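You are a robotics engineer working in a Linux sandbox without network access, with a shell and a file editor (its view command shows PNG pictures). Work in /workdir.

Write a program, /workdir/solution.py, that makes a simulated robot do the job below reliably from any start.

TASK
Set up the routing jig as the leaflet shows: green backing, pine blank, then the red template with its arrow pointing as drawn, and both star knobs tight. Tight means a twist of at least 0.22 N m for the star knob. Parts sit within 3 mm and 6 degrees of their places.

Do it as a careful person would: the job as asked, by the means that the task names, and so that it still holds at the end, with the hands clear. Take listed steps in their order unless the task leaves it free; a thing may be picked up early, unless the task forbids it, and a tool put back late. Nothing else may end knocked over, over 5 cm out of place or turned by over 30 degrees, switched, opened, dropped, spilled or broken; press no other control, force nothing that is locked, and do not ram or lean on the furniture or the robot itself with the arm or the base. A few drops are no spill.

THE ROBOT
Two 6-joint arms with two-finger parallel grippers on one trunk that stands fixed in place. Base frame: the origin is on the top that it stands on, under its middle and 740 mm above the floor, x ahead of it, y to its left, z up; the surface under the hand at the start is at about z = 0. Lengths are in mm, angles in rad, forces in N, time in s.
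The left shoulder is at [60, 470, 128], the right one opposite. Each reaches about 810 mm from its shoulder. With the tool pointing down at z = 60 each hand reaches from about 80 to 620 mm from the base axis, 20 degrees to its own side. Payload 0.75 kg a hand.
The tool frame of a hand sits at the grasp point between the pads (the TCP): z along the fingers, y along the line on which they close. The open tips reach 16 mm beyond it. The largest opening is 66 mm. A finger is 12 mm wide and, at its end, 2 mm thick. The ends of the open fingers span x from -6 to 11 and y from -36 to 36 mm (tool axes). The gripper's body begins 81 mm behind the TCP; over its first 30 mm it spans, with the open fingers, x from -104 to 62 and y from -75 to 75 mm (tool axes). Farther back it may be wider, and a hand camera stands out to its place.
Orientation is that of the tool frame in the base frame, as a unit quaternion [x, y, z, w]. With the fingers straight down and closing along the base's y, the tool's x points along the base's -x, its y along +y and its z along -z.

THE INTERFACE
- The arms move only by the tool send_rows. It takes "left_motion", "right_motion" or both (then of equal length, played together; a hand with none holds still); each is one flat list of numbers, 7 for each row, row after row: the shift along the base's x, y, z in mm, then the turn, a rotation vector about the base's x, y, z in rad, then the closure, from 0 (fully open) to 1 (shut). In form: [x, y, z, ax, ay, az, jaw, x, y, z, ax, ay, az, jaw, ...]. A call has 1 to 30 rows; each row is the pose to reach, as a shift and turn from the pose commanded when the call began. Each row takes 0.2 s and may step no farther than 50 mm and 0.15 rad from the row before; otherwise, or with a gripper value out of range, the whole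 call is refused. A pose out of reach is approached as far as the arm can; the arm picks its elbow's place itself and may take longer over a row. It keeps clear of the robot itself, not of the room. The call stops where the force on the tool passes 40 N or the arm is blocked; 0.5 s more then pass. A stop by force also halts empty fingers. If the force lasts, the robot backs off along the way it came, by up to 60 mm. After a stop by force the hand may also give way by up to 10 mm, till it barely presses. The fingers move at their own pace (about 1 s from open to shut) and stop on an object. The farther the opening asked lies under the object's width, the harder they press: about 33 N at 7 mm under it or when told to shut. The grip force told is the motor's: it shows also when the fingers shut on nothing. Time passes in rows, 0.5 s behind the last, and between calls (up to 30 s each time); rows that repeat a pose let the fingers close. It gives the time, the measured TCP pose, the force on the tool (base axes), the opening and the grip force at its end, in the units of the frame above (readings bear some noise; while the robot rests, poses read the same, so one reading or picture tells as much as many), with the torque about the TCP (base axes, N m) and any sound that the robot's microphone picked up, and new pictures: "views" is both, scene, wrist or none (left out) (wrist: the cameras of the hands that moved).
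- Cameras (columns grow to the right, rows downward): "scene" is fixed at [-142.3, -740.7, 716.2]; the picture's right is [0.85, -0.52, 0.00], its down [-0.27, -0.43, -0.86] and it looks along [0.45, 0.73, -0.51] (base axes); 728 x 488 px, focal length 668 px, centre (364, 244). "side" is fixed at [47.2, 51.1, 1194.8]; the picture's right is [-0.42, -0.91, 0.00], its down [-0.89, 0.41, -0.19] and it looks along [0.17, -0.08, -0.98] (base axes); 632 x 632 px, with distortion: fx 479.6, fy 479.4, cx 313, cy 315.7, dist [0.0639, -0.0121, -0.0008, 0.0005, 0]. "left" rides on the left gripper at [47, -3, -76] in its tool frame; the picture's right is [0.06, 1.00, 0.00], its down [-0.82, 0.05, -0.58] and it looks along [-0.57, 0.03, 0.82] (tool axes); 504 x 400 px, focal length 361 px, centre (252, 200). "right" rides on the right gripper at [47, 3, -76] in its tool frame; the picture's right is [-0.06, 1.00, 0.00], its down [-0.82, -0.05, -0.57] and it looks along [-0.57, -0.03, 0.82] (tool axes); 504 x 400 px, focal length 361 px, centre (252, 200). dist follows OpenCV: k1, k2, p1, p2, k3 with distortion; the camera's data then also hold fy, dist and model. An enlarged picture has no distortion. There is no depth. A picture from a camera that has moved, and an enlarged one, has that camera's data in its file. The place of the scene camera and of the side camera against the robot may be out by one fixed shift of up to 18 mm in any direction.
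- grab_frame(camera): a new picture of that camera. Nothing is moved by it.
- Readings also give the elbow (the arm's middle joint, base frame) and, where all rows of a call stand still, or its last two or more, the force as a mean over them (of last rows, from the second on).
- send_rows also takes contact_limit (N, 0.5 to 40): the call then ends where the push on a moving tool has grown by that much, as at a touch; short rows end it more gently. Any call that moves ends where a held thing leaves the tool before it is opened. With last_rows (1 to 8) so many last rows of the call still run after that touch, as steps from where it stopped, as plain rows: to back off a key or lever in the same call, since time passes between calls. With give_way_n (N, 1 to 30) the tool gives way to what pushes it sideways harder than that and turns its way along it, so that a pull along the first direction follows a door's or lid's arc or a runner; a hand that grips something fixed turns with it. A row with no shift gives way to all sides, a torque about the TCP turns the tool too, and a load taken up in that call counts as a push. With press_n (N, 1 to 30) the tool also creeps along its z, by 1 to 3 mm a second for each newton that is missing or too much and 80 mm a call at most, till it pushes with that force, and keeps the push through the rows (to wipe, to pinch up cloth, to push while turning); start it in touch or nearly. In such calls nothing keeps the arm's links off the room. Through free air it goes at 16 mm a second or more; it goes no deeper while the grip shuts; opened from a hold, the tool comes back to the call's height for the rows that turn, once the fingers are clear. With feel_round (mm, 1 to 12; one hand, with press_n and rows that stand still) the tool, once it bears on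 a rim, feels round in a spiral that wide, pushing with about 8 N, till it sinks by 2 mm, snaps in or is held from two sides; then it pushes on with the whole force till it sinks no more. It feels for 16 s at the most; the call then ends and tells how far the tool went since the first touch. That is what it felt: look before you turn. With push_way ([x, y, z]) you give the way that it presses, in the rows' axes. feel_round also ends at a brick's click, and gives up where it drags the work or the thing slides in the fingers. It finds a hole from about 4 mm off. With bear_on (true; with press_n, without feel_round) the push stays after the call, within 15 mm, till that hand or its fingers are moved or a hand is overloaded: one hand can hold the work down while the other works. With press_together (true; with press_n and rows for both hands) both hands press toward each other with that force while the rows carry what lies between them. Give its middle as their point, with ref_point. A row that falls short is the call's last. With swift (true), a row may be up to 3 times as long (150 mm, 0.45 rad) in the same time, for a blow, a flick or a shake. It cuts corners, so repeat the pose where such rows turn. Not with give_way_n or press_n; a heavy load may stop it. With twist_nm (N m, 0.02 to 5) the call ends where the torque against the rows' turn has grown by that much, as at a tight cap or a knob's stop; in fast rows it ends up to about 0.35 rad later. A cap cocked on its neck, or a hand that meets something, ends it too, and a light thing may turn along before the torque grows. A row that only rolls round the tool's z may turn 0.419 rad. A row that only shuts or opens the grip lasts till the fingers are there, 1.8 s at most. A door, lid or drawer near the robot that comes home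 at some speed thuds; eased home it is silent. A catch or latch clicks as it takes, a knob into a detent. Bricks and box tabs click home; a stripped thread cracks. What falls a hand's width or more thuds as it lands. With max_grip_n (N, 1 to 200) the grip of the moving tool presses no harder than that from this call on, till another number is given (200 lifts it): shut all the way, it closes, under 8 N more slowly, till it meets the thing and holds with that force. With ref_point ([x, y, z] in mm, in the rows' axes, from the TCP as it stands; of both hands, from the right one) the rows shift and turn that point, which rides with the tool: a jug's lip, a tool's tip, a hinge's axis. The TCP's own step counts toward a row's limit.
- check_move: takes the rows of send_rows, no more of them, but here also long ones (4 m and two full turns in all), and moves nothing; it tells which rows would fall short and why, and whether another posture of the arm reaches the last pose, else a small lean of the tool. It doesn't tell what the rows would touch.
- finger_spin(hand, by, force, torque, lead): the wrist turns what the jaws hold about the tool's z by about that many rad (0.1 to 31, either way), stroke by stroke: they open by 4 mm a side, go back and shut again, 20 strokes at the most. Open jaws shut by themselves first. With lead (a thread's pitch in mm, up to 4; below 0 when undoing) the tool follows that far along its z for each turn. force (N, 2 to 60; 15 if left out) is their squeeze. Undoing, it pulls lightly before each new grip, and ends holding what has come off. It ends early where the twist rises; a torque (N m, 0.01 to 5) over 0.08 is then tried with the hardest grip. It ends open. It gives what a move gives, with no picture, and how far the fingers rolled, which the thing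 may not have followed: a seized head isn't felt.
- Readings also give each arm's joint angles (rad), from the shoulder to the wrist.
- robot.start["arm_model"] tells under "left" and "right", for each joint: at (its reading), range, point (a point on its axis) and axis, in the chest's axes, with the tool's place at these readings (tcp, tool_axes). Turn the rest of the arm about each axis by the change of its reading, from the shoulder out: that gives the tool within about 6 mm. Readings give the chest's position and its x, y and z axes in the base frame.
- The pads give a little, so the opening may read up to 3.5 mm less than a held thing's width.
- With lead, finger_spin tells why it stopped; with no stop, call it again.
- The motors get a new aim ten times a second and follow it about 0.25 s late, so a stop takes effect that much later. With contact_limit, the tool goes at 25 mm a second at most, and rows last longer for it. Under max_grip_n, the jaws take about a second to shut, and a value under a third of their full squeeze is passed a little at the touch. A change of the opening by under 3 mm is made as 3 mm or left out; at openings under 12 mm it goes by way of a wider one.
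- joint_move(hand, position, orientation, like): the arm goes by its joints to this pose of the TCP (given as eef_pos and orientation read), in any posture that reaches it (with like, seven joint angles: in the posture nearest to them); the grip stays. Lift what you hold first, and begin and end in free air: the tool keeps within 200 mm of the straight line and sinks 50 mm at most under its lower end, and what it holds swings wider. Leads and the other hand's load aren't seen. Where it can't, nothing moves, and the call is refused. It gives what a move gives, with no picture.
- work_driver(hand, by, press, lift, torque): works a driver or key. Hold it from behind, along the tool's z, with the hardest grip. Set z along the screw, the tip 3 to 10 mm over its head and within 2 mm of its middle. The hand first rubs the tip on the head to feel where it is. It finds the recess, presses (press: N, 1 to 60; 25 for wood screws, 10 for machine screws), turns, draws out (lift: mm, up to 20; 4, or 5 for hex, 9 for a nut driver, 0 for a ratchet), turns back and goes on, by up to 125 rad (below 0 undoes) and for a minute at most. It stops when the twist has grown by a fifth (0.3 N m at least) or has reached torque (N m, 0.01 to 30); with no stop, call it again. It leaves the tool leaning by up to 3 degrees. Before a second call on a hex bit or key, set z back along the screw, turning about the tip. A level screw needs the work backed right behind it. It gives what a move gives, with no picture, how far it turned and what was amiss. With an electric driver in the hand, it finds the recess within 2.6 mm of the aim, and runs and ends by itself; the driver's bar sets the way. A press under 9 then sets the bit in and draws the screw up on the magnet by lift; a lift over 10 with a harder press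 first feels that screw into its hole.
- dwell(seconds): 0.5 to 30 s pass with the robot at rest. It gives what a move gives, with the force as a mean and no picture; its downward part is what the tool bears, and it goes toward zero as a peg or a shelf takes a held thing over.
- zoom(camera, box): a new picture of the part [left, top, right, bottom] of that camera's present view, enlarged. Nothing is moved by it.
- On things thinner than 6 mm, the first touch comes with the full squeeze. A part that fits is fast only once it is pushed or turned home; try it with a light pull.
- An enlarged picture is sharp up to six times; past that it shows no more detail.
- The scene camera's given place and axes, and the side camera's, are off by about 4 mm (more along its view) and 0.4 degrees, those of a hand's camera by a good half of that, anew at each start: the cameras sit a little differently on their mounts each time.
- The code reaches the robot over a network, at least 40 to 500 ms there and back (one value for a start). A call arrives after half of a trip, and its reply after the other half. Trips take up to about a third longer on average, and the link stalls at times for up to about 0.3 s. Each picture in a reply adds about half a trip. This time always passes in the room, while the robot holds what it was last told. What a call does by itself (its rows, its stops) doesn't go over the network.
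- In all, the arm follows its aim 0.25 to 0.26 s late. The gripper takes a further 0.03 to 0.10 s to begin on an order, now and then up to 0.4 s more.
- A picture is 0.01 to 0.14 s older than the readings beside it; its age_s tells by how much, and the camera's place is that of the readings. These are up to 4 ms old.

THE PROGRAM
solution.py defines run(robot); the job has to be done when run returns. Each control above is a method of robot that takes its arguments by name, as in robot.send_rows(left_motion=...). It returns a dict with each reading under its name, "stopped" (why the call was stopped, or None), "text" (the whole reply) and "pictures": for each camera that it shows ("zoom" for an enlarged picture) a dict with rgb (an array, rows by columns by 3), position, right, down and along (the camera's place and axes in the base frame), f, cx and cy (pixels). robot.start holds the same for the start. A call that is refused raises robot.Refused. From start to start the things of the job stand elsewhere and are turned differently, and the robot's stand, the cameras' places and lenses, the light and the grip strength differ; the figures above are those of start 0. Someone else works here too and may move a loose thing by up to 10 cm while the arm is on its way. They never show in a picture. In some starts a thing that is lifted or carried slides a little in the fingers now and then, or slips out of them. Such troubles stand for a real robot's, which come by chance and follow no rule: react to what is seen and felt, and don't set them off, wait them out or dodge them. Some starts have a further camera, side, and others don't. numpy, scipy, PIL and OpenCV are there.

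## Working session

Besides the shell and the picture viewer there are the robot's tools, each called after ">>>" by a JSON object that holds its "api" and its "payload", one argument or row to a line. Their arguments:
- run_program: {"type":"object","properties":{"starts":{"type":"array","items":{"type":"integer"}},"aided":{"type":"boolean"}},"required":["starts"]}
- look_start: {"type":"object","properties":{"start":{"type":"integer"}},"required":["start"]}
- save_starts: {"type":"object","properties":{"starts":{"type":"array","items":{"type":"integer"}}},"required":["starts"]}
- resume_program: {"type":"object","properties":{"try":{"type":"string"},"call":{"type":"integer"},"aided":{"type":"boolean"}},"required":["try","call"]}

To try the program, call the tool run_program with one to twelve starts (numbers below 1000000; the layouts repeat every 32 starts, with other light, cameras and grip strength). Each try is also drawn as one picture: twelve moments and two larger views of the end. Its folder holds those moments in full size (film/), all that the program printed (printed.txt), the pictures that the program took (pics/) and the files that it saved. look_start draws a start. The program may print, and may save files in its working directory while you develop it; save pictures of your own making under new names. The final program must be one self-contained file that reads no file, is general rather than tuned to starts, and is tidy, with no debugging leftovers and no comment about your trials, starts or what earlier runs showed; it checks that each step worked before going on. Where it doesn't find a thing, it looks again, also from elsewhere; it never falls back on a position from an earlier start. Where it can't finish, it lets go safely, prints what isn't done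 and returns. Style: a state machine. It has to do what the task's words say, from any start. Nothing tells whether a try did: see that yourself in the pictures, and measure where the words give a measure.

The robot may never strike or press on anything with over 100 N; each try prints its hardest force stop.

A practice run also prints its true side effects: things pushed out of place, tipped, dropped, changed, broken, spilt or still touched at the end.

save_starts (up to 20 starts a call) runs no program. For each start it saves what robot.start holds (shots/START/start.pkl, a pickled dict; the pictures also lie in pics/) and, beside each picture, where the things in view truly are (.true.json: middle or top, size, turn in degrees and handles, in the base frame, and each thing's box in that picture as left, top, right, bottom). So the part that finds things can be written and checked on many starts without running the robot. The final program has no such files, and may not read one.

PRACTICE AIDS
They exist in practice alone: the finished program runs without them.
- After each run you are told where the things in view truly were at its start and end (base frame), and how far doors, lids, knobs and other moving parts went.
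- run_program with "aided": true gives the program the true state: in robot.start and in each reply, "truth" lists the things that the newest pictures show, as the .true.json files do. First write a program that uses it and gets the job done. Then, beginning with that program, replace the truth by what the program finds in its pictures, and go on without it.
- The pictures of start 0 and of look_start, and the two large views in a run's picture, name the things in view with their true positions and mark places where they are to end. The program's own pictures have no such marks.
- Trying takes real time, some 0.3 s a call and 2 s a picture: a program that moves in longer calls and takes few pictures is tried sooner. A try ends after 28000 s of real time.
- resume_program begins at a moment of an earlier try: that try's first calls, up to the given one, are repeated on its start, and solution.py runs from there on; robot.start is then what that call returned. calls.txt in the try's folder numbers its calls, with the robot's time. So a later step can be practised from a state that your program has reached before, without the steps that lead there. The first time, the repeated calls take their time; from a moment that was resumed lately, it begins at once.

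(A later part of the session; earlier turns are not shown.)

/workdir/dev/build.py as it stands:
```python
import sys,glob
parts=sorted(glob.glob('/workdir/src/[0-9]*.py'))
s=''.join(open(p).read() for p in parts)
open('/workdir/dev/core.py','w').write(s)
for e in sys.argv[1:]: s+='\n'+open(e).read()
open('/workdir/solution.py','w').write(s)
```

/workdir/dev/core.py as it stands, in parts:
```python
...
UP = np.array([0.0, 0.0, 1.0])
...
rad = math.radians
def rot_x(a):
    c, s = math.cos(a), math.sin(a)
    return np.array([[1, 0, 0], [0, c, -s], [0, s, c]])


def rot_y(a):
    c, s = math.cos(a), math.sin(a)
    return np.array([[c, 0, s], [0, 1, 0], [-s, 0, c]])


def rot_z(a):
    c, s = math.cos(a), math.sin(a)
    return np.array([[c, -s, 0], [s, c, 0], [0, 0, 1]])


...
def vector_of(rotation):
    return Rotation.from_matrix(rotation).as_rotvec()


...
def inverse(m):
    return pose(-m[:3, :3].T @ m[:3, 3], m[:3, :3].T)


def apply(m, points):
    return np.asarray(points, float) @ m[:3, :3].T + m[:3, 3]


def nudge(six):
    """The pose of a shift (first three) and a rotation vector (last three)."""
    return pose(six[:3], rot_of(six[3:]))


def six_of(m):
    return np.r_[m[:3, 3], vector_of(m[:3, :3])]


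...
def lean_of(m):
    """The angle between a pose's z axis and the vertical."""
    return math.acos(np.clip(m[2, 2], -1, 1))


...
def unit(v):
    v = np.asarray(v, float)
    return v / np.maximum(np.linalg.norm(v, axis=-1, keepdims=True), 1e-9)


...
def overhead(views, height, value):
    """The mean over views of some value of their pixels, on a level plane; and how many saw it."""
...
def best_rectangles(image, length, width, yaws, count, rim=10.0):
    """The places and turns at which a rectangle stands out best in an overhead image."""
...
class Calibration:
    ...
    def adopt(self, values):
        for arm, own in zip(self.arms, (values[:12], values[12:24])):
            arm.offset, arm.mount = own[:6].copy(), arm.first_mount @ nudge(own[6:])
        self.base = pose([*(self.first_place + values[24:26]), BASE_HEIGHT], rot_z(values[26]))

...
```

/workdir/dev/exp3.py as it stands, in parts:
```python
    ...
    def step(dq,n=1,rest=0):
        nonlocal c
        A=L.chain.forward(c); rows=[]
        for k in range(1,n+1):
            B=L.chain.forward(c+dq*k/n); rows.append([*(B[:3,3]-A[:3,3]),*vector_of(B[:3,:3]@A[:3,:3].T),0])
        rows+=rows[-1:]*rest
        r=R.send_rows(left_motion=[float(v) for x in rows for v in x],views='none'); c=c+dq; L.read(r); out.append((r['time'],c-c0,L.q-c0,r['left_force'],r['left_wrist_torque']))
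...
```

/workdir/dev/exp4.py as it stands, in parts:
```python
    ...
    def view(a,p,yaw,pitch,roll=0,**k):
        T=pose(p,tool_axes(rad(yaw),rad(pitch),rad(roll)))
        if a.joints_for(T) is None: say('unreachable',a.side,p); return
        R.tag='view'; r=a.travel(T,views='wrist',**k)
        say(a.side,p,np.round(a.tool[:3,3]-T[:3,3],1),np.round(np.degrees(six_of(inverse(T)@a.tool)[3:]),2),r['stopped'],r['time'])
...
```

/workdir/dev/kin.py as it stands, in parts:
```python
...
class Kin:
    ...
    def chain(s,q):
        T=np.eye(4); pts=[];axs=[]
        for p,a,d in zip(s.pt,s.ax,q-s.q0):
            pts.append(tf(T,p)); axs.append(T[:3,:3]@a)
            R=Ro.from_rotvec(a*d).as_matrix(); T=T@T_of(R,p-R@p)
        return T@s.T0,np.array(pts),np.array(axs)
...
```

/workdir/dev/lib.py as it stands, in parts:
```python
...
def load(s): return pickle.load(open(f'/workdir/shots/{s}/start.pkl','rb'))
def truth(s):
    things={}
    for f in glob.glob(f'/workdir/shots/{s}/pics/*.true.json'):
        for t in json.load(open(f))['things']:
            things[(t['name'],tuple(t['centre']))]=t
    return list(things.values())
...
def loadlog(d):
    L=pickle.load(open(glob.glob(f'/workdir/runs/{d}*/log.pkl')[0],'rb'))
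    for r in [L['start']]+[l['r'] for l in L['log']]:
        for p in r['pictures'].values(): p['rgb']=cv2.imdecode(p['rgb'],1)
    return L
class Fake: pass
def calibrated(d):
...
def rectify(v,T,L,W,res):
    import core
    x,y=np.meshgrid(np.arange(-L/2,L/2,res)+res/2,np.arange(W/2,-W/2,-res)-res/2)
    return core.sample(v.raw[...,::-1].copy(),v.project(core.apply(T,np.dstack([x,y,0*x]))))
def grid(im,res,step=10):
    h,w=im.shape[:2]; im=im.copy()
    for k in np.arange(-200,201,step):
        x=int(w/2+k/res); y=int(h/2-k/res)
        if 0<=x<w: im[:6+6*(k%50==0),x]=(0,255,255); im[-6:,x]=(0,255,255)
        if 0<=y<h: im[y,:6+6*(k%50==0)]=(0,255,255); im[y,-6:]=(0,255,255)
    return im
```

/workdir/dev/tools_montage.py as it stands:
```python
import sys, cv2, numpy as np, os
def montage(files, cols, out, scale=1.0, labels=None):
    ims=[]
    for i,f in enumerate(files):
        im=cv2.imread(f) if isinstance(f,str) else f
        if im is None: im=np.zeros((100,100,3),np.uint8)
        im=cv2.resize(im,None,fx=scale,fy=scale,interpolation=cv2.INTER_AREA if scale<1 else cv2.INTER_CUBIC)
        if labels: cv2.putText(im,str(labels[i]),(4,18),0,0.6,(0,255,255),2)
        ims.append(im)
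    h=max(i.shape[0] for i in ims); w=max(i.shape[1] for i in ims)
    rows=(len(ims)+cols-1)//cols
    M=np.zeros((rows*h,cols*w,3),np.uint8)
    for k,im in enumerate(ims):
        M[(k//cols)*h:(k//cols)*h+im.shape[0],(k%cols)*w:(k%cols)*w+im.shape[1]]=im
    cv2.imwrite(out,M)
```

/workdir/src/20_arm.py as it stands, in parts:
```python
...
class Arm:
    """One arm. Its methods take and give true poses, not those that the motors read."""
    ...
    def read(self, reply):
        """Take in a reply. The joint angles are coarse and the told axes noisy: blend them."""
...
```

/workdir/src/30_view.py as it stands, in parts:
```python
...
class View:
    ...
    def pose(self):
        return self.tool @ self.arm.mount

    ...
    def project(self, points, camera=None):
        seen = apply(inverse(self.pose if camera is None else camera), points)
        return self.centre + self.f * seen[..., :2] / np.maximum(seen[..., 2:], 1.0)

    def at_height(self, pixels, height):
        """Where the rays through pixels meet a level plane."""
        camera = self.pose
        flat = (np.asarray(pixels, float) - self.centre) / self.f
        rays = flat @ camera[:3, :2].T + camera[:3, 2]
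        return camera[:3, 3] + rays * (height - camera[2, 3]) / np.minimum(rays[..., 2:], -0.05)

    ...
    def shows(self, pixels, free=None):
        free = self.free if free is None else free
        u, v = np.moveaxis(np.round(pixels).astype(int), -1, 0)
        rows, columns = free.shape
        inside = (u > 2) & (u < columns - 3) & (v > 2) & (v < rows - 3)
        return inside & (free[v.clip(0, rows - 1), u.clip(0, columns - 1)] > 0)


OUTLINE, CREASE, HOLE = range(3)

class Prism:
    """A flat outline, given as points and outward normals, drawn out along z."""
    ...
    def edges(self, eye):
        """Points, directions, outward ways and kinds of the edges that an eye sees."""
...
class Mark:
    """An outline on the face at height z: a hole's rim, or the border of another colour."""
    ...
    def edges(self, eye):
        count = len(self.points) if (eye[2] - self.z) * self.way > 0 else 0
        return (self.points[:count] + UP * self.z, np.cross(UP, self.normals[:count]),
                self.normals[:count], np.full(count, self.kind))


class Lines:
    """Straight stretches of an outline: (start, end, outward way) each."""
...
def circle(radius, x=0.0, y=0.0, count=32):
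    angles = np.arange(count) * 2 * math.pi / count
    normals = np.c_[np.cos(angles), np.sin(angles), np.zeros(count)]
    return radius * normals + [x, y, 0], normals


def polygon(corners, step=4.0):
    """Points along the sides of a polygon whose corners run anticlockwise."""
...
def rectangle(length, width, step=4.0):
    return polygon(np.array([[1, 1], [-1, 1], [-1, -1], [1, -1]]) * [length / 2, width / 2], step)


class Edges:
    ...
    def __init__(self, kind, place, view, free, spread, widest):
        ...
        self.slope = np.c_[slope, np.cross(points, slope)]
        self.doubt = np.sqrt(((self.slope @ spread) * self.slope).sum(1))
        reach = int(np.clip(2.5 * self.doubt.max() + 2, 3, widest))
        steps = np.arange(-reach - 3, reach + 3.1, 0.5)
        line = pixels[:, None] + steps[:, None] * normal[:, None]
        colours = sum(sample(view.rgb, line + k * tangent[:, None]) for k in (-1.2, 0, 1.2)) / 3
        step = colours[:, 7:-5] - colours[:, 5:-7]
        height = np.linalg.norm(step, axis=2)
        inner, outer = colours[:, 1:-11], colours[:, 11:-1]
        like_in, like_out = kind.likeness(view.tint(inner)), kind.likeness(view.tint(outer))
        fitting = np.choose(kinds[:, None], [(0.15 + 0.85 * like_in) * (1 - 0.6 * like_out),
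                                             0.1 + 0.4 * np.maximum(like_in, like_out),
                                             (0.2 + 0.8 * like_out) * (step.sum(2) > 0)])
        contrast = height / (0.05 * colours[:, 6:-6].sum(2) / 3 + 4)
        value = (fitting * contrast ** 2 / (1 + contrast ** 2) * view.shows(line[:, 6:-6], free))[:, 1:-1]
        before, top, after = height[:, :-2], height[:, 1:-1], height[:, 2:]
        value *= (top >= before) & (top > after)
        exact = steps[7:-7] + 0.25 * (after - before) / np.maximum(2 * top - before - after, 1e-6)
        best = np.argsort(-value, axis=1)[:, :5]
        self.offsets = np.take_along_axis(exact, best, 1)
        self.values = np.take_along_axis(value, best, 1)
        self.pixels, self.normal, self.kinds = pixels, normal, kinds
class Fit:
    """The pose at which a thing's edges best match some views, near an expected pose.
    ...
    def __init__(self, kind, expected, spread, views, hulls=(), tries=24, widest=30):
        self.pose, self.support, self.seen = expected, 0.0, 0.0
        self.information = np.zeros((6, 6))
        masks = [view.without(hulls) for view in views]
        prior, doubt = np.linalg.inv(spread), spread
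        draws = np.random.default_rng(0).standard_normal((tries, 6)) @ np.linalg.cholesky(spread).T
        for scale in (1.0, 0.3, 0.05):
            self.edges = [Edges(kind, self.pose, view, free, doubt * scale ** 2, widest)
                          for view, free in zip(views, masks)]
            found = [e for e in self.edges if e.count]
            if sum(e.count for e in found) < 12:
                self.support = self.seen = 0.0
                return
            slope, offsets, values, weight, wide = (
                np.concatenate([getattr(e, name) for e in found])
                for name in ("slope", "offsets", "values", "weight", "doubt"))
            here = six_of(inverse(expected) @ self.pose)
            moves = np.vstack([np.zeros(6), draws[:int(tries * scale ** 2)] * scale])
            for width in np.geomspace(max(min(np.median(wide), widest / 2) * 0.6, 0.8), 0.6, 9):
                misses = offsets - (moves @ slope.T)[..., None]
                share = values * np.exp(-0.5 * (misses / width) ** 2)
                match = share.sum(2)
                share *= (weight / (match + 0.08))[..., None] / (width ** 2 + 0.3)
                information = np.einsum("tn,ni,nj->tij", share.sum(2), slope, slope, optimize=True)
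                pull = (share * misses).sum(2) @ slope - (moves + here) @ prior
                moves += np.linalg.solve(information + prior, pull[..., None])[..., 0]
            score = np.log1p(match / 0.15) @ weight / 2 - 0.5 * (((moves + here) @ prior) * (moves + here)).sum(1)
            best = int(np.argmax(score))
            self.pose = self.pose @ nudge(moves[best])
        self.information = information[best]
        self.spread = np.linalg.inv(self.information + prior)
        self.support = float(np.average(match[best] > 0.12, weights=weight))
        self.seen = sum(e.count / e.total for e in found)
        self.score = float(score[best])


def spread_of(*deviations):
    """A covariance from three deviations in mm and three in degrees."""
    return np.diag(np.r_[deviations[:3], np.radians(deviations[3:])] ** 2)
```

View /workdir/tmp/a.png

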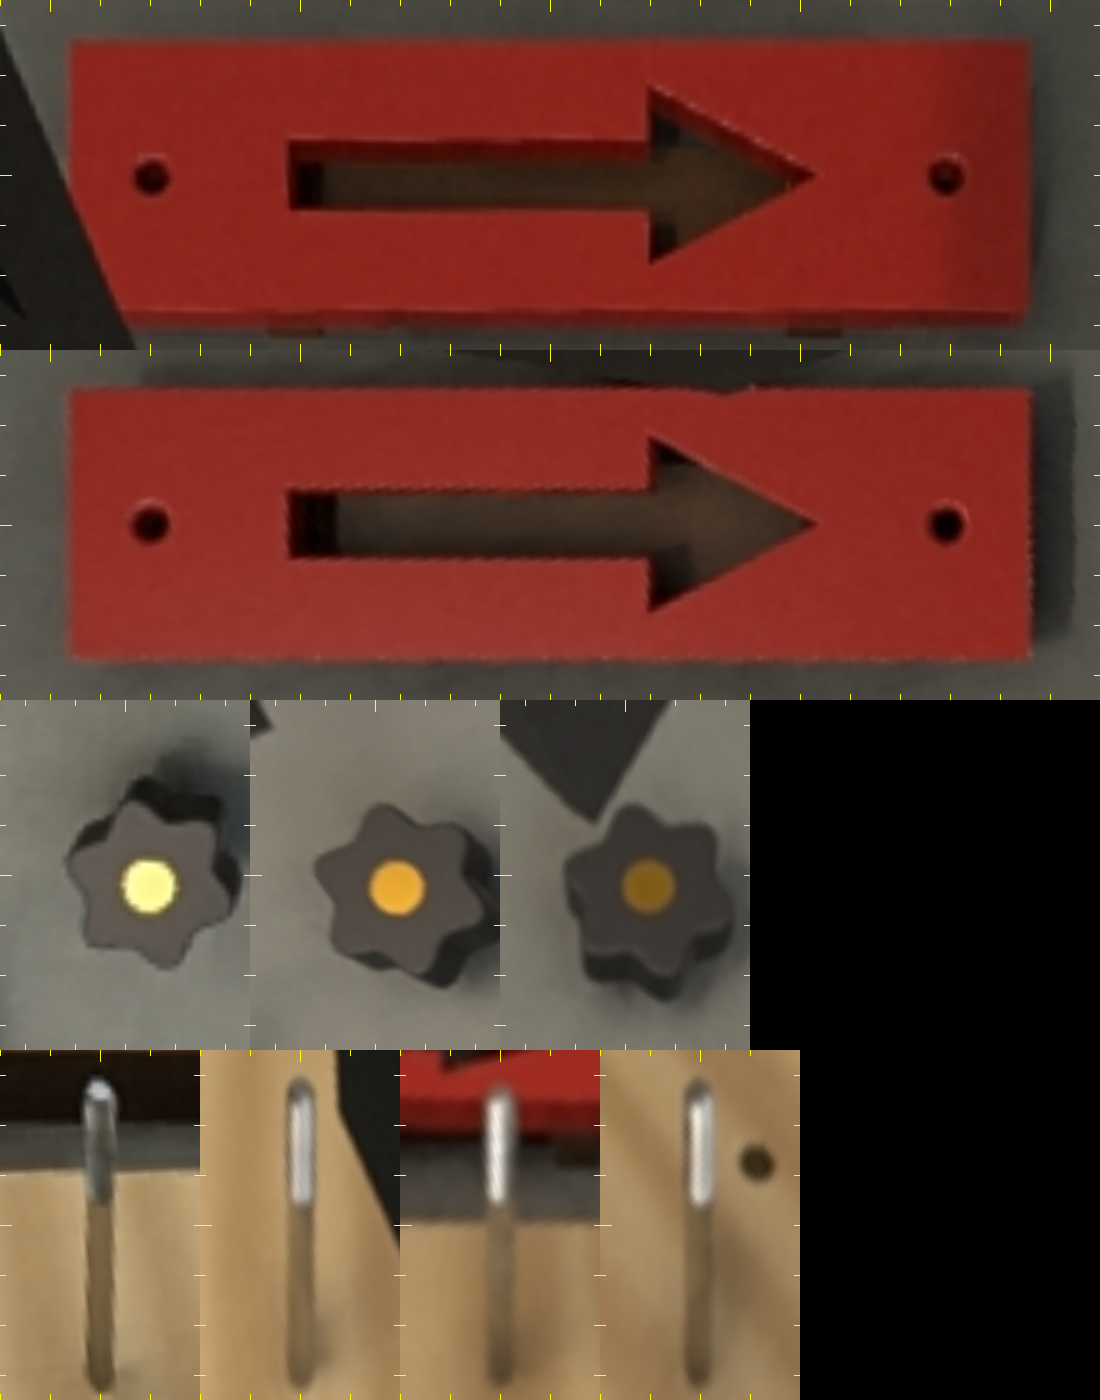

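```bash
cd /workdir/dev; cat > an11.py <<'EOF'
from lib import *; from core import *
for s in (7,14,10,3,26,24):
    C,arms,V=calibrated('008_start%d'%s)
    views=list(C.sightings); Ls=[np.linalg.cholesky(C.sightings[v][1]+np.eye(6)*1e-9).T for v in views]
    out=[]
    for sd in ([1e-3,1e-6,1e-6],[5,1e-6,1e-6],[5,.01,.01]):
        def res(x):
            C.adopt(x[:27]); B=C.base@nudge(np.r_[0,0,x[27],x[28],x[29],0])
            return np.r_[np.concatenate([l@six_of(C.sightings[v][0]@inverse(v.pose)@B) for v,l in zip(views,Ls)]),x[:27]/C.DOUBT,x[27:]/sd]
        r=least_squares(res,np.r_[C.values,0,0,0],x_scale=np.r_[C.DOUBT,sd]); cov=np.linalg.inv(r.jac.T@r.jac)
        out.append((round(2*r.cost,1),r.x[27:]*[1,57.3,57.3],np.sqrt(np.diag(cov))[27:]*[1,57.3,57.3]))
    print(s,*out)
EOF
python3 an11.py
```

```text
7 (np.float64(14.7), array([ 0.,  0., -0.]), array([0., 0., 0.])) (np.float64(13.2), array([ 1.14,  0.  , -0.  ]), array([0.92, 0.  , 0.  ])) (np.float64(11.2), array([ 1.4 ,  0.1 , -0.11]), array([1.02, 0.09, 0.15]))
14 (np.float64(17.8), array([-0., -0.,  0.]), array([0., 0., 0.])) (np.float64(16.8), array([-0.83, -0.  ,  0.  ]), array([0.84, 0.  , 0.  ])) (np.float64(14.6), array([-0.97, -0.11,  0.08]), array([0.95, 0.09, 0.15]))
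10 (np.float64(19.3), array([ 0.,  0., -0.]), array([0., 0., 0.])) (np.float64(19.1), array([ 0.44,  0.  , -0.  ]), array([1.08, 0.  , 0.  ])) (np.float64(17.2), array([ 0.97,  0.05, -0.18]), array([1.3 , 0.11, 0.18]))
3 (np.float64(31.4), array([-0.,  0.,  0.]), array([0., 0., 0.])) (np.float64(31.4), array([-0.21,  0.  ,  0.  ]), array([0.82, 0.  , 0.  ])) (np.float64(29.5), array([-0.59,  0.1 ,  0.14]), array([0.89, 0.09, 0.15]))
26 (np.float64(15.5), array([-0.,  0., -0.]), array([0., 0., 0.])) (np.float64(15.2), array([-0.53,  0.  , -0.  ]), array([1.06, 0.  , 0.  ])) (np.float64(14.5), array([-0.51,  0.07, -0.03]), array([1.2 , 0.09, 0.17]))
24 (np.float64(37.4), array([-0., -0., -0.]), array([0., 0., 0.])) (np.float64(31.0), array([-2.67, -0.  ,  0.  ]), array([1.06, 0.  , 0.  ])) (np.float64(28.6), array([-2.57, -0.15,  0.06]), array([1.29, 0.1 , 0.19]))
```

```bash
cd /workdir; python3 - <<'EOF'
p='/workdir/src/30_view.py'; s=open(p).read()
s=s.replace("OUTLINE, CREASE, HOLE = range(3)","OUTLINE, CREASE, HOLE, INLAY = range(4)")
old=s[s.index("        inner, outer = colours[:, 1:-11]"):s.index("        contrast = height")]
s=s.replace(old,'''        inner, outer = view.tint(colours[:, 1:-11]), view.tint(colours[:, 11:-1])
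        like_in, like_out = kind.likeness(inner), kind.likeness(outer)
        fitting = np.choose(kinds[:, None], [
            (0.1 + 0.9 * like_in) * (1 - 0.6 * like_out),
            0.05 + 0.45 * np.maximum(like_in, like_out),
            (0.1 + 0.9 * like_out) * np.where(step.sum(2) > 0, 1, 0.8 * (1 - like_in)),
            np.clip(inner[..., 2] - outer[..., 2], 0, 0.3) / 0.3])
''')
open(p,'w').write(s)
EOF
cat > src/40_things.py <<'EOF'

# ----------------------------------------------------------------------------
# The things of the job. A thing's frame is at the middle of its top face.
# ----------------------------------------------------------------------------

def rise(value, low, high):
    return np.clip((value - low) / (high - low), 0, 1)


def dull(t):
    return 1 - rise(np.hypot(t[..., 1], t[..., 2]), 0.12, 0.22)


def pale_wood(t):
    return (rise(t[..., 1] + t[..., 2], 0.2, 0.33) * rise(t[..., 2] - t[..., 1], -0.03, 0.04)
            * (1 - rise(t[..., 2], 0.5, 0.7)))


def dark_wood(t):
    return rise(t[..., 1], 0.13, 0.21) * rise(t[..., 1] - t[..., 2], -0.04, 0.02) * (1 - rise(t[..., 1], 0.45, 0.6))


def red(t):
    return rise(t[..., 1] - t[..., 2], 0.2, 0.45)


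def green(t):
    return rise(-t[..., 1], 0.1, 0.22)


def brass(t):
    return rise(t[..., 2] - t[..., 1], 0.14, 0.3) * rise(t[..., 2], 0.3, 0.45) * rise(t[..., 1], -0.15, -0.05)


def white(t):
    return dull(t) * rise(t[..., 0], -0.3, 0.3)


def steel(t):
    return dull(t) * (0.6 + 0.4 * rise(np.abs(t[..., 0]), 0.1, 0.4))


def black(t):
    return dull(t) * (1 - rise(t[..., 0], -0.6, 0.1))


def star():
    angles = np.arange(60) * 2 * math.pi / 60
    radii = 15.8 + 1.6 * np.cos(6 * angles)
    points = np.c_[radii * np.cos(angles), radii * np.sin(angles), np.zeros(60)]
    return points, unit(np.cross(np.roll(points, -1, 0) - np.roll(points, 1, 0), UP))


def block(length, width, low, high, x=0.0, y=0.0):
    """A solid for clearance checks: its frame, its half sizes and whether it is round."""
    return pose([x, y, (low + high) / 2]), np.array([length, width, high - low]) / 2, False


def rod(radius, low, high, x=0.0, y=0.0):
    return pose([x, y, (low + high) / 2]), np.array([radius, radius, (high - low) / 2]), True


class Kind:
    """What one sort of thing looks like and how much room it takes."""

    def __init__(self, name, size, likeness, edges=None, solids=None):
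        self.name, self.size, self.likeness = name, np.array(size, float), likeness
        length, width, self.height = size
        self.edges = edges or [Prism(rectangle(length, width), -self.height, 0)]
        self.solids = solids or [block(length, width, -self.height, 0)]
        self.round = self.solids[0][2]
        self.middle = np.array([0, 0, -self.height / 2])


BASE_HEIGHT = 18.0
STUD_HEIGHT = 57.0
PIN_HOLES = [(38.4, 60.0), (38.4, -60.0)]
PEG_HOLES = [(-35.2, 45.0), (-35.2, -45.0)]
STUDS = [(0.0, 80.0), (0.0, -80.0)]
ARROW = [(-52, -7), (20, -7), (20, -18), (54, 0), (20, 18), (20, 7), (-52, 7)]

BASE = Kind("base", (140, 250, 18), pale_wood,
            [Prism(rectangle(140, 250, 6), -18, 0)]
            + [Mark(circle(4.25, *hole, 20), -0.6) for hole in PIN_HOLES]
            + [Mark(circle(6.3, *hole, 24), -0.6) for hole in PEG_HOLES],
            [block(140, 250, -18, 0)] + [rod(3, 0, STUD_HEIGHT, *stud) for stud in STUDS])
FENCE = Kind("fence", (160, 20, 35), steel, [Prism(rectangle(160, 20), -24, 0)],
             [block(160, 20, -24, 0), rod(4, -35, -24, 60), rod(4, -35, -24, -60)])
PEG = Kind("peg", (12, 12, 40), brass, [Prism(circle(6), -39, -1)], [rod(6, -40, 0)])
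BACKING = Kind("backing", (150, 56, 12), green)
BLANK = Kind("blank", (150, 56, 19), pale_wood)
TEMPLATE = Kind("template", (192, 54, 8), red,
                [Prism(rectangle(192, 54), -8, 0), Mark(polygon(ARROW, 3), 0)]
                + [Mark(circle(3.4, x, 0, 16), -0.3) for x in (80, -80)])
COLLAR = Kind("collar", (22, 22, 10), white,
              [Prism(circle(11, count=40), -10, 0), Mark(circle(3.3, count=20), 0)], [rod(11, -10, 0)])
KNOB = Kind("knob", (35, 31, 24), black,
            [Mark(star(), 0, OUTLINE), Mark(circle(5.5), 0, INLAY)], [rod(17.5, -14, 0), rod(10, -24, -14)])
HOLDER = Kind("holder", (180, 94, 20), dark_wood)
LEAFLET = Kind("leaflet", (297, 420, 1), white, [Mark(rectangle(297, 420, 8), 0, OUTLINE)],
               [block(357, 420, -110, 0, -30)])
FINGERS = Kind("fingers", (10, 70, 70), black, [Lines([
    (np.multiply(a, [1, way, 1]), np.multiply(b, [1, way, 1]), np.multiply(out, [1, way, 1]))
    for way in (1, -1) for a, b, out in (((8.3, 35.2, 16), (18, 53.7, -30), (1, 0, 0)),
                                         ((8.3, 33, 16), (-1.5, 33, 16.2), (0, -1, 0)),
                                         ((-1.5, 33, 16.2), (-10.9, 33, -40), (0, -1, 0)))], 1.2)])


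class Solids:
    """A set of boxes and rods, placed in the room."""

    def __init__(self, placed):
        """placed: (pose, solids) pairs."""
        rows = [(inverse(place @ frame), half, is_round) for place, solids in placed
                for frame, half, is_round in solids]
        self.backs, self.halves, self.round = map(np.array, zip(*rows))

    def distance(self, points):
        """From each point to the nearest solid; below 0 inside one."""
        local = np.abs(points @ self.backs[:, :3, :3].transpose(0, 2, 1) + self.backs[:, None, :3, 3])
        local[self.round, :, 0] = np.hypot(local[self.round, :, 0], local[self.round, :, 1])
        local[self.round, :, 1] = -1e3
        beyond = local - self.halves[:, None]
        outside = np.maximum(beyond, 0)
        return (np.sqrt(np.einsum("ijk,ijk->ij", outside, outside)) + np.minimum(beyond.max(2), 0)).min(0)

    def hide(self, eye, point):
        return self.distance(np.linspace(eye, point, 60)).min() < -1
EOF
cat > src/55_detect.py <<'EOF'

# ----------------------------------------------------------------------------
# Finding the loose things: guesses from colour, each then tried by its edges.
# ----------------------------------------------------------------------------

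RESTING = spread_of(3, 3, 2, 1.5, 1.5, 3)
LEANING = spread_of(4, 4, 6, 6, 6, 4)


def blobs(view, mask, height, least, most):
    """The pixels of each blob whose size, at this height, lies between two areas in square mm."""
    count, labels, stats, middles = cv2.connectedComponentsWithStats((mask & (view.free > 0)).astype(np.uint8))
    for i in range(1, count):
        away = np.linalg.norm(view.at_height(middles[i], height) - view.pose[:3, 3])
        if away < 650 and least < stats[i, cv2.CC_STAT_AREA] * (away / view.f) ** 2 < most:
            yield np.argwhere(labels == i)[:, ::-1].astype(float)


def lying(kind, middle, heading):
    """The pose of a round thing that lies on its side, its top toward the heading."""
    turn = rot_z(heading) @ rot_y(math.pi / 2)
    return pose(middle - turn @ kind.middle, turn)


def peg_guesses(view, floor):
    for pixels in blobs(view, brass(view.tint(view.rgb)) > 0.5, floor + 15, 70, 900):
        yield pose(view.at_height(pixels.mean(0), floor + 20) + UP * 20), spread_of(2, 2, 1.5, 2, 2, 1)
        ground = view.at_height(pixels, floor + 6)
        way = np.linalg.eigh(np.cov(ground.T))[1][:, -1]
        yield lying(PEG, ground.mean(0), math.atan2(way[1], way[0])), spread_of(1.5, 2, 2, 6, 2, 1)
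        yield pose(view.at_height(pixels.mean(0), floor + 20) + UP * 20), spread_of(8, 8, 3, 20, 20, 1)


def knob_guesses(view, floor):
    tint = view.tint(view.rgb)
    for pixels in blobs(view, tint[..., 2] - np.maximum(tint[..., 1], 0) * 0.5 > 0.25, floor + 24, 35, 220):
        for yaw in (0, rad(20), rad(40)):
            yield pose(view.at_height(pixels.mean(0), floor + 24), rot_z(yaw)), spread_of(1.5, 1.5, 1.5, 2, 2, 10)


def collar_guesses(view, floor):
    tint = view.tint(view.rgb)
    size = int(30 * view.f / view.pose[2, 3]) | 1
    light = cv2.morphologyEx(tint[..., 0].astype(np.float32), cv2.MORPH_TOPHAT, np.ones((size, size)))
    mask = cv2.morphologyEx(((light > 0.3) & (dull(tint) > 0.5)).astype(np.uint8), cv2.MORPH_OPEN, np.ones((3, 3)))
    for pixels in blobs(view, mask > 0, floor + 10, 130, 620):
        yield pose(view.at_height(pixels.mean(0), floor + 10)), spread_of(2.5, 2.5, 1.5, 2, 2, 1)


def bar_guesses(kind, views, top):
    """Guesses for a long thing whose top is at about this height."""
    def value(view):
        tint = view.tint(view.rgb)
        if kind is FENCE:
            return np.clip(tint[..., 0], -0.4, 0.7) * dull(tint) - 0.3 * (1 - dull(tint))
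        return kind.likeness(tint) - 0.3

    image = overhead(views, top, value)[0]
    for _, place, yaw in best_rectangles(image, *kind.size[:2], np.radians(np.arange(0, 180, 4)), 3 + 3 * (kind is FENCE)):
        for turn in (0, math.pi)[:1 + (kind is TEMPLATE)]:
            yield pose([*place, top], rot_z(yaw + turn))


def guesses(kind, views, floor):
    """Poses and spreads to try, for a thing that rests on a surface at this height."""
    if kind.round:
        finder = {PEG: peg_guesses, KNOB: knob_guesses, COLLAR: collar_guesses}[kind]
        return [guess for view in views for guess in finder(view, floor)]
    if kind is not FENCE:
        return [(place, LEANING if floor else RESTING) for place in bar_guesses(kind, views, floor + kind.height)]
    standing = [(place, spread_of(3, 3, 5, 3, 3, 3)) for place in bar_guesses(kind, views, floor + 39)]
    return standing + [(place @ pose([0, 12 * way, -10], rot_x(-way * math.pi / 2)), spread_of(3, 2, 3, 2, 3, 2))
                       for place in bar_guesses(kind, views, floor + 20) for way in (1,)]


def facing_views(kind, place, views, screens):
    """The nearest of the views that see a place."""
    middle = apply(place, kind.middle)
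    ends = apply(place, kind.middle + np.outer([-0.4, 0, 0.4], [kind.size[0], 0, 0]))
    good = [view for view in views
            if view.shows(view.project(ends)).any() and not screens.hide(view.pose[:3, 3], middle)]
    return sorted(good, key=lambda view: np.linalg.norm(view.pose[:3, 3] - middle))[:4]


def detect(kind, views, screens, floors=(0,)):
    """All places where a kind of thing shows in the views, the surest first."""
    tried, fits = [], []
    for place, spread in (guess for floor in floors for guess in guesses(kind, views, floor)):
        if any(np.array_equal(spread, other_spread) and np.abs(place - other)[:3, 3].max() < 4
               and np.abs(place - other)[:3, :3].max() < 0.15 for other, other_spread in tried):
            continue
        tried.append((place, spread))
        seeing = facing_views(kind, place, views, screens)
        if seeing:
            fits.append(Fit(kind, place, spread, seeing))
    found = []
    for fit in sorted(fits, key=lambda fit: -fit.merit):
        middle = apply(fit.pose, kind.middle)
        if all(np.linalg.norm(middle - apply(other.pose, kind.middle)) > kind.size[1] for other in found):
            found.append(fit)
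    return found


def find_leaflet(base, views):
    """The leaflet stands behind the base and leans back; it may stand to either side."""
    fits = [Fit(LEAFLET, base @ pose([150, y, -BASE_HEIGHT], rot_y(rad(-63))) @ pose([148.5, 0, 0]),
                spread_of(4, 15, 8, 2, 1, 2), views) for y in range(-120, 121, 30)]
    return max(fits, key=lambda fit: fit.merit)
EOF
python3 - <<'EOF'
p='/workdir/src/30_view.py'; s=open(p).read()
s=s.replace("self.pose, self.support, self.seen = expected, 0.0, 0.0","self.pose, self.support, self.seen, self.merit = expected, 0.0, 0.0, -1e9")
s=s.replace("                self.support = self.seen = 0.0\n","")
s=s.replace("        self.score = float(score[best])","        self.merit = float(weight @ (np.minimum(match[best], 0.5) - 0.15) - stray[best] / 4)\n        self.quality = float(np.average(np.minimum(match[best], 0.5) * 2, weights=weight))")
s=s.replace('''            score = np.log1p(match / 0.15) @ weight / 2 - 0.5 * (((moves + here) @ prior) * (moves + here)).sum(1)
            best = int(np.argmax(score))''','''            stray = (((moves + here) @ prior) * (moves + here)).sum(1)
            best = int(np.argmax(np.log1p(match / 0.15) @ weight - stray))''')
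s=s.replace("self.information = np.zeros((6, 6))","self.information, self.quality = np.zeros((6, 6)), 0.0")
open(p,'w').write(s)
EOF
python3 dev/build.py; cd dev; cat > an12.py <<'EOF'
from lib import *; from core import *
import time,sys
N={'aluminum fence':FENCE,'fiberboard backing':BACKING,'pine blank':BLANK,'arrow template':TEMPLATE,'stop peg':PEG,'spacer collar':COLLAR,'star knob':KNOB,'peg holder':HOLDER}
for s in map(int,sys.argv[1:]):
    C,arms,V=calibrated('008_start%d'%s); V=[v for v in V if v.tag=='view']; T=truth(s)
    t=time.time(); f=find_leaflet(C.base,V); e=apply(f.pose,[-148.5,0,0])
    print(s,'leaflet',e-C.base[:3,3],e,np.degrees(vector_of(f.pose[:3,:3])),round(f.support,2),[t['centre'] for t in T if t['name']=='routing jig leaflet'],round(time.time()-t,1))
    S=Solids([(f.pose,LEAFLET.solids),(C.base,[block(110,60,-18,110,20,-425),block(130,130,-18,175,-10,-600)])])
    for n,K in N.items():
        t=time.time(); F=detect(K,V,S,(12,) if K is TEMPLATE else (0,)); o=[]
        tr=[np.array(t['centre']) for t in T if t['name']==n]
        for f in F[:max(len(tr),1)+2]:
            m=apply(f.pose,K.middle); d=min([m-c for c in tr],key=np.linalg.norm) if tr else m
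            o.append('%s m%.0f s%.2f q%.2f n%.1f t%.0f'%(np.round(d,1) if np.linalg.norm(d)<15 else 'X%d,%d'%(m[0],m[1]),f.merit,f.support,f.quality,f.seen,np.degrees(lean_of(f.pose))))
        print('  ',K.name,'%.1fs'%(time.time()-t),' | '.join(o))
EOF
python3 an12.py 7 14 10 3 26 24
```

```text
7 leaflet [157.84 -34.06 -13.62] [500.99 158.46   4.38] [ -0.14 -60.95  -0.59] 0.99 [[592.0, 160.0, 133.0]] 0.5
   fence 1.6s [ 5.5 -2.  -0.8] m71 s0.93 q0.63 n3.2 t4 | X508,295 m-12 s0.31 q0.27 n2.5 t11 | X498,86 m-18 s0.27 q0.22 n3.1 t88
   backing 0.8s [ 4.6 -1.8  0.3] m101 s0.97 q0.88 n2.7 t0 | X576,480 m-5 s0.00 q0.00 n0.6 t0 | X248,462 m-33 s0.16 q0.14 n3.3 t0
   blank 0.8s [ 4.8 -2.2 -1.2] m134 s0.97 q0.92 n3.2 t0 | X348,95 m56 s0.60 q0.54 n3.2 t2 | X338,289 m49 s0.50 q0.47 n4.0 t1
   template 0.7s [ 4.7 -1.8  0.3] m325 s0.99 q0.94 n3.5 t0
   peg 1.8s [ 5.5 -2.6 -0.2] m67 s0.91 q0.80 n3.7 t91 | [ 4.5 -2.8  0.3] m57 s0.82 q0.75 n3.9 t1 | X138,-46 m14 s0.45 q0.42 n3.6 t94 | X143,-70 m-2 s0.32 q0.29 n3.0 t88
   collar 1.8s [ 4.6 -1.8  0. ] m61 s0.79 q0.71 n4.0 t1 | [ 5.3 -2.   0.4] m39 s0.65 q0.59 n4.0 t1 | X-123,232 m-2 s0.33 q0.27 n1.0 t1 | X311,-305 m-5 s0.09 q0.10 n1.0 t0
   knob 2.2s [ 5.1 -2.6 -0.2] m74 s0.87 q0.73 n4.0 t3 | [ 4.3 -3.5 -0.2] m68 s0.90 q0.69 n4.0 t2 | X-230,323 m1 s0.51 q0.42 n0.2 t0 | X307,147 m-16 s0.34 q0.23 n3.4 t1
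   holder 0.6s [ 5.  -2.3 -0.2] m134 s0.94 q0.83 n2.8 t1 | X597,488 m-5 s0.08 q0.06 n0.5 t1
14 leaflet [159.04 -20.39 -13.72] [488.87 174.83   4.28] [  0.64 -60.82   1.11] 0.95 [[593.0, 176.0, 133.0]] 0.5
   fence 1.7s [-7.6 -0.  -0.2] m98 s0.90 q0.73 n3.3 t89 | X615,-90 m-8 s0.15 q0.08 n0.6 t2 | X489,305 m-15 s0.31 q0.25 n2.5 t10
   backing 0.6s [-8.7 -0.1 -0.6] m80 s0.79 q0.71 n2.9 t2 | X477,291 m9 s0.42 q0.39 n2.0 t2
   blank 0.9s [-7.1 -0.5  0.6] m123 s0.95 q0.85 n3.4 t2 | X324,291 m50 s0.50 q0.48 n4.0 t2 | X325,98 m42 s0.51 q0.46 n3.6 t2
   template 0.9s [-8.8  0.6 -1.1] m332 s0.99 q0.92 n3.7 t0 | X293,438 m-102 s0.07 q0.08 n3.1 t1
   peg 1.5s [-6.7 -0.2  0.6] m51 s0.79 q0.68 n4.0 t91 | [-7.2  1.  -0.5] m34 s0.70 q0.61 n3.5 t1 | X202,189 m1 s0.41 q0.36 n3.5 t2 | X240,-91 m-0 s0.36 q0.30 n4.0 t13
   collar 1.6s [-8.1  1.  -0.1] m70 s0.84 q0.78 n4.0 t1 | [-8.8  0.6 -0.2] m56 s0.91 q0.86 n3.0 t0 | X-93,-11 m-2 s0.26 q0.24 n0.8 t0 | X-132,233 m-3 s0.37 q0.26 n1.0 t0
   knob 2.0s [-7.6 -0.4 -0.1] m54 s0.84 q0.64 n3.5 t1 | [-7.5 -0.2  0.3] m51 s0.83 q0.70 n3.0 t4 | X294,149 m-12 s0.32 q0.25 n3.6 t0 | X294,239 m-16 s0.28 q0.24 n3.8 t3
   holder 0.6s [-7.4  0.4  0.3] m118 s0.90 q0.71 n2.9 t1
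10 leaflet [147.8   72.6  -12.26] [534.69 365.16   5.74] [ -0.15 -60.58  -0.74] 0.99 [] 0.3
   fence 1.7s [-1.2 -0.9 -0.2] m68 s0.66 q0.59 n3.8 t6 | X539,372 m-4 s0.29 q0.25 n1.3 t87 | X-2,533 m-7 s0.13 q0.11 n1.0 t90
   backing 0.7s [ 0.4 -2.  -0.1] m63 s0.95 q0.84 n2.0 t1 | X433,642 m-1 s0.41 q0.36 n0.8 t1 | X376,526 m-32 s0.15 q0.15 n3.1 t2
   blank 0.8s [-3.9 -3.5  0.5] m68 s0.78 q0.68 n2.5 t1 | X391,196 m21 s0.43 q0.41 n2.9 t1 | X392,388 m13 s0.40 q0.36 n3.6 t4
   template 0.8s [-0.4 -2.2  0.3] m287 s0.98 q0.95 n3.2 t0 | X334,430 m-98 s0.05 q0.06 n3.0 t7
   peg 1.6s [-1.9 -1.3  1.2] m71 s0.94 q0.86 n4.0 t0 | [-0.2 -0.8 -0.4] m65 s0.95 q0.88 n4.0 t0 | X159,41 m11 s0.41 q0.40 n4.0 t92 | X204,361 m5 s0.41 q0.35 n3.8 t89
   collar 1.8s [-1.1 -1.9  0.5] m92 s0.91 q0.87 n4.0 t2 | [-0.9 -0.7  0.6] m55 s0.87 q0.80 n2.8 t1 | X592,591 m-7 s0.12 q0.08 n0.8 t0 | X-189,342 m-9 s0.07 q0.08 n1.7 t1
   knob 1.8s [-2.1 -2.1 -0. ] m70 s0.89 q0.70 n4.0 t3 | [ 0.  -1.8  0.5] m56 s0.84 q0.70 n3.8 t3 | X-220,338 m-5 s0.16 q0.14 n1.3 t0 | X432,112 m-15 s0.19 q0.14 n2.1 t3
   holder 0.6s X395,87 m115 s0.97 q0.82 n2.3 t0
3 leaflet [165.74  66.14 -12.53] [452.13 358.34   5.47] [  0.45 -60.3    0.21] 0.99 [] 0.5
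   fence 1.6s [ 0.1 -3.  -0.2] m66 s0.63 q0.56 n3.5 t1 | X458,500 m-8 s0.29 q0.26 n2.4 t2 | X457,-257 m-28 s0.13 q0.10 n2.9 t1
   backing 0.8s [-4.2 -1.5 -0.9] m75 s0.95 q0.80 n3.0 t0 | X24,582 m-10 s0.00 q0.01 n1.0 t1
   blank 0.8s [ 0.6 -3.8 -0.1] m115 s0.94 q0.87 n2.7 t0 | X292,195 m32 s0.47 q0.43 n3.4 t1 | X280,389 m-8 s0.27 q0.27 n2.7 t1
   template 1.0s [-2.8 -2.5 -0.2] m253 s0.98 q0.95 n3.3 t0 | X329,397 m-71 s0.12 q0.13 n3.0 t1
   peg 1.7s [-2.6 -1.1  0.1] m60 s0.95 q0.89 n3.3 t0 | [-2.6 -1.8  0.5] m39 s0.77 q0.71 n3.3 t0 | X422,490 m15 s0.48 q0.43 n3.3 t91 | X319,-167 m-9 s0.00 q0.01 n1.0 t90
   collar 1.4s [-2.8 -3.9  0.1] m45 s0.85 q0.82 n2.8 t1 | [-4.3 -2.6 -0.2] m44 s0.87 q0.80 n3.0 t1 | X-152,-88 m-2 s0.25 q0.23 n1.0 t1 | X-241,340 m-3 s0.13 q0.16 n0.6 t1
   knob 3.7s [-1.5 -3.5 -0.3] m78 s0.92 q0.78 n3.8 t4 | [-2.2 -1.1  0.3] m67 s0.86 q0.69 n3.9 t4 | X367,388 m-7 s0.26 q0.25 n3.0 t2 | X472,-452 m-10 s0.15 q0.15 n2.4 t2
   holder 0.7s X276,102 m143 s0.93 q0.86 n2.5 t0
26 leaflet [147.23 -18.17 -13.1 ] [536.63 173.16   4.9 ] [  0.69 -60.18   1.  ] 1.0 [] 0.3
   fence 1.6s [ 0.5 -3.5 -0.7] m97 s0.91 q0.65 n3.8 t0 | X503,35 m2 s0.39 q0.34 n3.2 t11 | X-34,107 m-0 s0.31 q0.30 n1.0 t1
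   backing 0.7s [ 2.4 -3.2 -0.8] m112 s0.92 q0.85 n3.5 t1 | X581,459 m-3 s0.00 q0.01 n0.3 t0 | X363,552 m-12 s0.26 q0.24 n2.6 t0
   blank 0.8s [-0.  -3.2 -1. ] m136 s0.94 q0.89 n3.1 t2 | X394,94 m50 s0.62 q0.55 n2.9 t2 | X394,288 m47 s0.53 q0.48 n3.8 t2
   template 0.9s [ 2.  -3.6  0. ] m302 s0.98 q0.92 n3.4 t0 | X331,412 m-77 s0.06 q0.07 n2.6 t2
   peg 1.2s [ 1.9 -4.5 -0.2] m59 s0.88 q0.76 n4.0 t1 | [ 1.6 -3.3 -0.4] m44 s0.81 q0.75 n3.8 t0 | X129,286 m3 s0.38 q0.37 n3.7 t17 | X538,528 m1 s0.35 q0.33 n2.0 t22
   collar 1.5s [ 2.7 -3.4 -0. ] m79 s0.90 q0.82 n4.0 t1 | [ 0.2 -3.5 -0.1] m78 s0.91 q0.86 n3.6 t1 | X-57,-95 m-3 s0.33 q0.23 n0.7 t0 | X-207,208 m-6 s0.03 q0.06 n0.8 t0
   knob 1.9s [ 1.6 -2.8 -0. ] m60 s0.90 q0.74 n3.2 t3 | [ 3.9 -3.2 -2. ] m22 s0.81 q0.58 n2.0 t1 | X471,316 m-3 s0.33 q0.29 n3.1 t1 | X354,146 m-16 s0.31 q0.24 n3.8 t2
   holder 0.8s X398,-13 m126 s0.92 q0.84 n2.6 t1 | X594,453 m-4 s0.03 q0.05 n0.3 t0
24 leaflet [160.65 -35.08 -13.78] [545.39 159.18   4.22] [  0.05 -61.23   0.3 ] 0.95 [] 0.2
   fence 1.6s [-3.  -0.5 -0.3] m44 s0.67 q0.49 n3.3 t4 | X517,28 m-0 s0.37 q0.31 n2.4 t6 | X539,28 m-3 s0.34 q0.29 n2.2 t92
   backing 0.7s [-4.7 -0.9 -1.1] m63 s0.82 q0.67 n3.0 t1 | X558,474 m-3 s0.00 q0.02 n0.3 t0 | X352,709 m-4 s0.00 q0.00 n0.4 t0
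   blank 0.7s X389,291 m52 s0.53 q0.50 n3.9 t2 | [-2.8 -1.1 -1. ] m50 s0.91 q0.87 n1.5 t1
   template 0.9s [-3.5 -0.8 -0.3] m287 s0.98 q0.90 n3.3 t0
   peg 1.4s [-3.4  0.1 -0.2] m44 s0.87 q0.76 n3.4 t2 | [-3.  -0.9  1.6] m40 s0.76 q0.63 n4.0 t1 | X514,269 m2 s0.40 q0.34 n3.0 t91 | X273,328 m2 s0.44 q0.39 n3.9 t10
   collar 1.5s [-3.  -1.4  0.6] m80 s0.91 q0.81 n4.0 t1 | [-4.1 -0.7 -1.3] m32 s0.92 q0.83 n2.0 t1 | X-196,335 m-4 s0.13 q0.11 n0.6 t0 | X-62,-260 m-5 s0.05 q0.06 n0.7 t0
   knob 3.8s [-2.5 -0.5 -0.6] m65 s0.87 q0.68 n3.9 t5 | [-3.7 -1.7 -0.6] m48 s0.89 q0.70 n3.4 t3 | X349,238 m-13 s0.29 q0.26 n4.0 t3 | X347,-225 m-14 s0.11 q0.08 n1.8 t1
   holder 0.7s [-3.  -0.8  0.7] m99 s0.82 q0.66 n2.9 t1
```

```bash
cd /workdir/dev; cat > an13.py <<'EOF'
from lib import *; from core import *
ims=[]
for s,idx in ((7,(1,2)),(10,(1,2)),(3,(1,2))):
    C,arms,V=calibrated('008_start%d'%s)
    for i in idx: ims.append((255*(grid(rectify(V[i],pose([200,C.base[1,3]+400,0]),600,300,1),1,50)/255.)**.6).astype(np.uint8))
    L=loadlog('008_start%d'%s)
montage(ims,3,'../tmp/a.png')
for s in (7,14,26,24):
    C,arms,V=calibrated('008_start%d'%s); L=loadlog('008_start%d'%s); a=arms['left']
    l=[l for l in L['log'] if l['r'].get('stopped')][0]; a.read(l['r']); q=a.q+a.offset
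    R=rot_z(a.chain.sign*q[0])@rot_y(q[1]); print(s,q,[ (a.chain.shoulder+R@[-25,y,325])[1]-C.base[1,3] for y in (-50,50)])
p=load(0)['pictures']['scene']; r=Fake(); r.start=load(0); a=Arm(r,'left')
im=cv2.resize(p['rgb'][:260,:400,::-1],None,fx=3,fy=3,interpolation=cv2.INTER_CUBIC); im=(255*(im/255.)**.5).astype(np.uint8); cv2.imwrite('../tmp/b.png',im)
EOF
python3 an13.py
```

```text
7 [ 0.93 -0.37  1.84  0.02  1.62 -0.05] [np.float64(361.02851475438234), np.float64(421.10069663638063)]
14 [ 0.92 -0.42  1.94 -0.04  1.66 -0.07] [np.float64(367.606183652503), np.float64(428.27203011754864)]
26 [ 0.93 -0.38  1.86  0.03  1.62 -0.1 ] [np.float64(364.6165691236582), np.float64(424.4860385348784)]
24 [ 0.92 -0.4   1.86  0.02  1.65 -0.03] [np.float64(364.639882103865), np.float64(425.2703471809702)]
```

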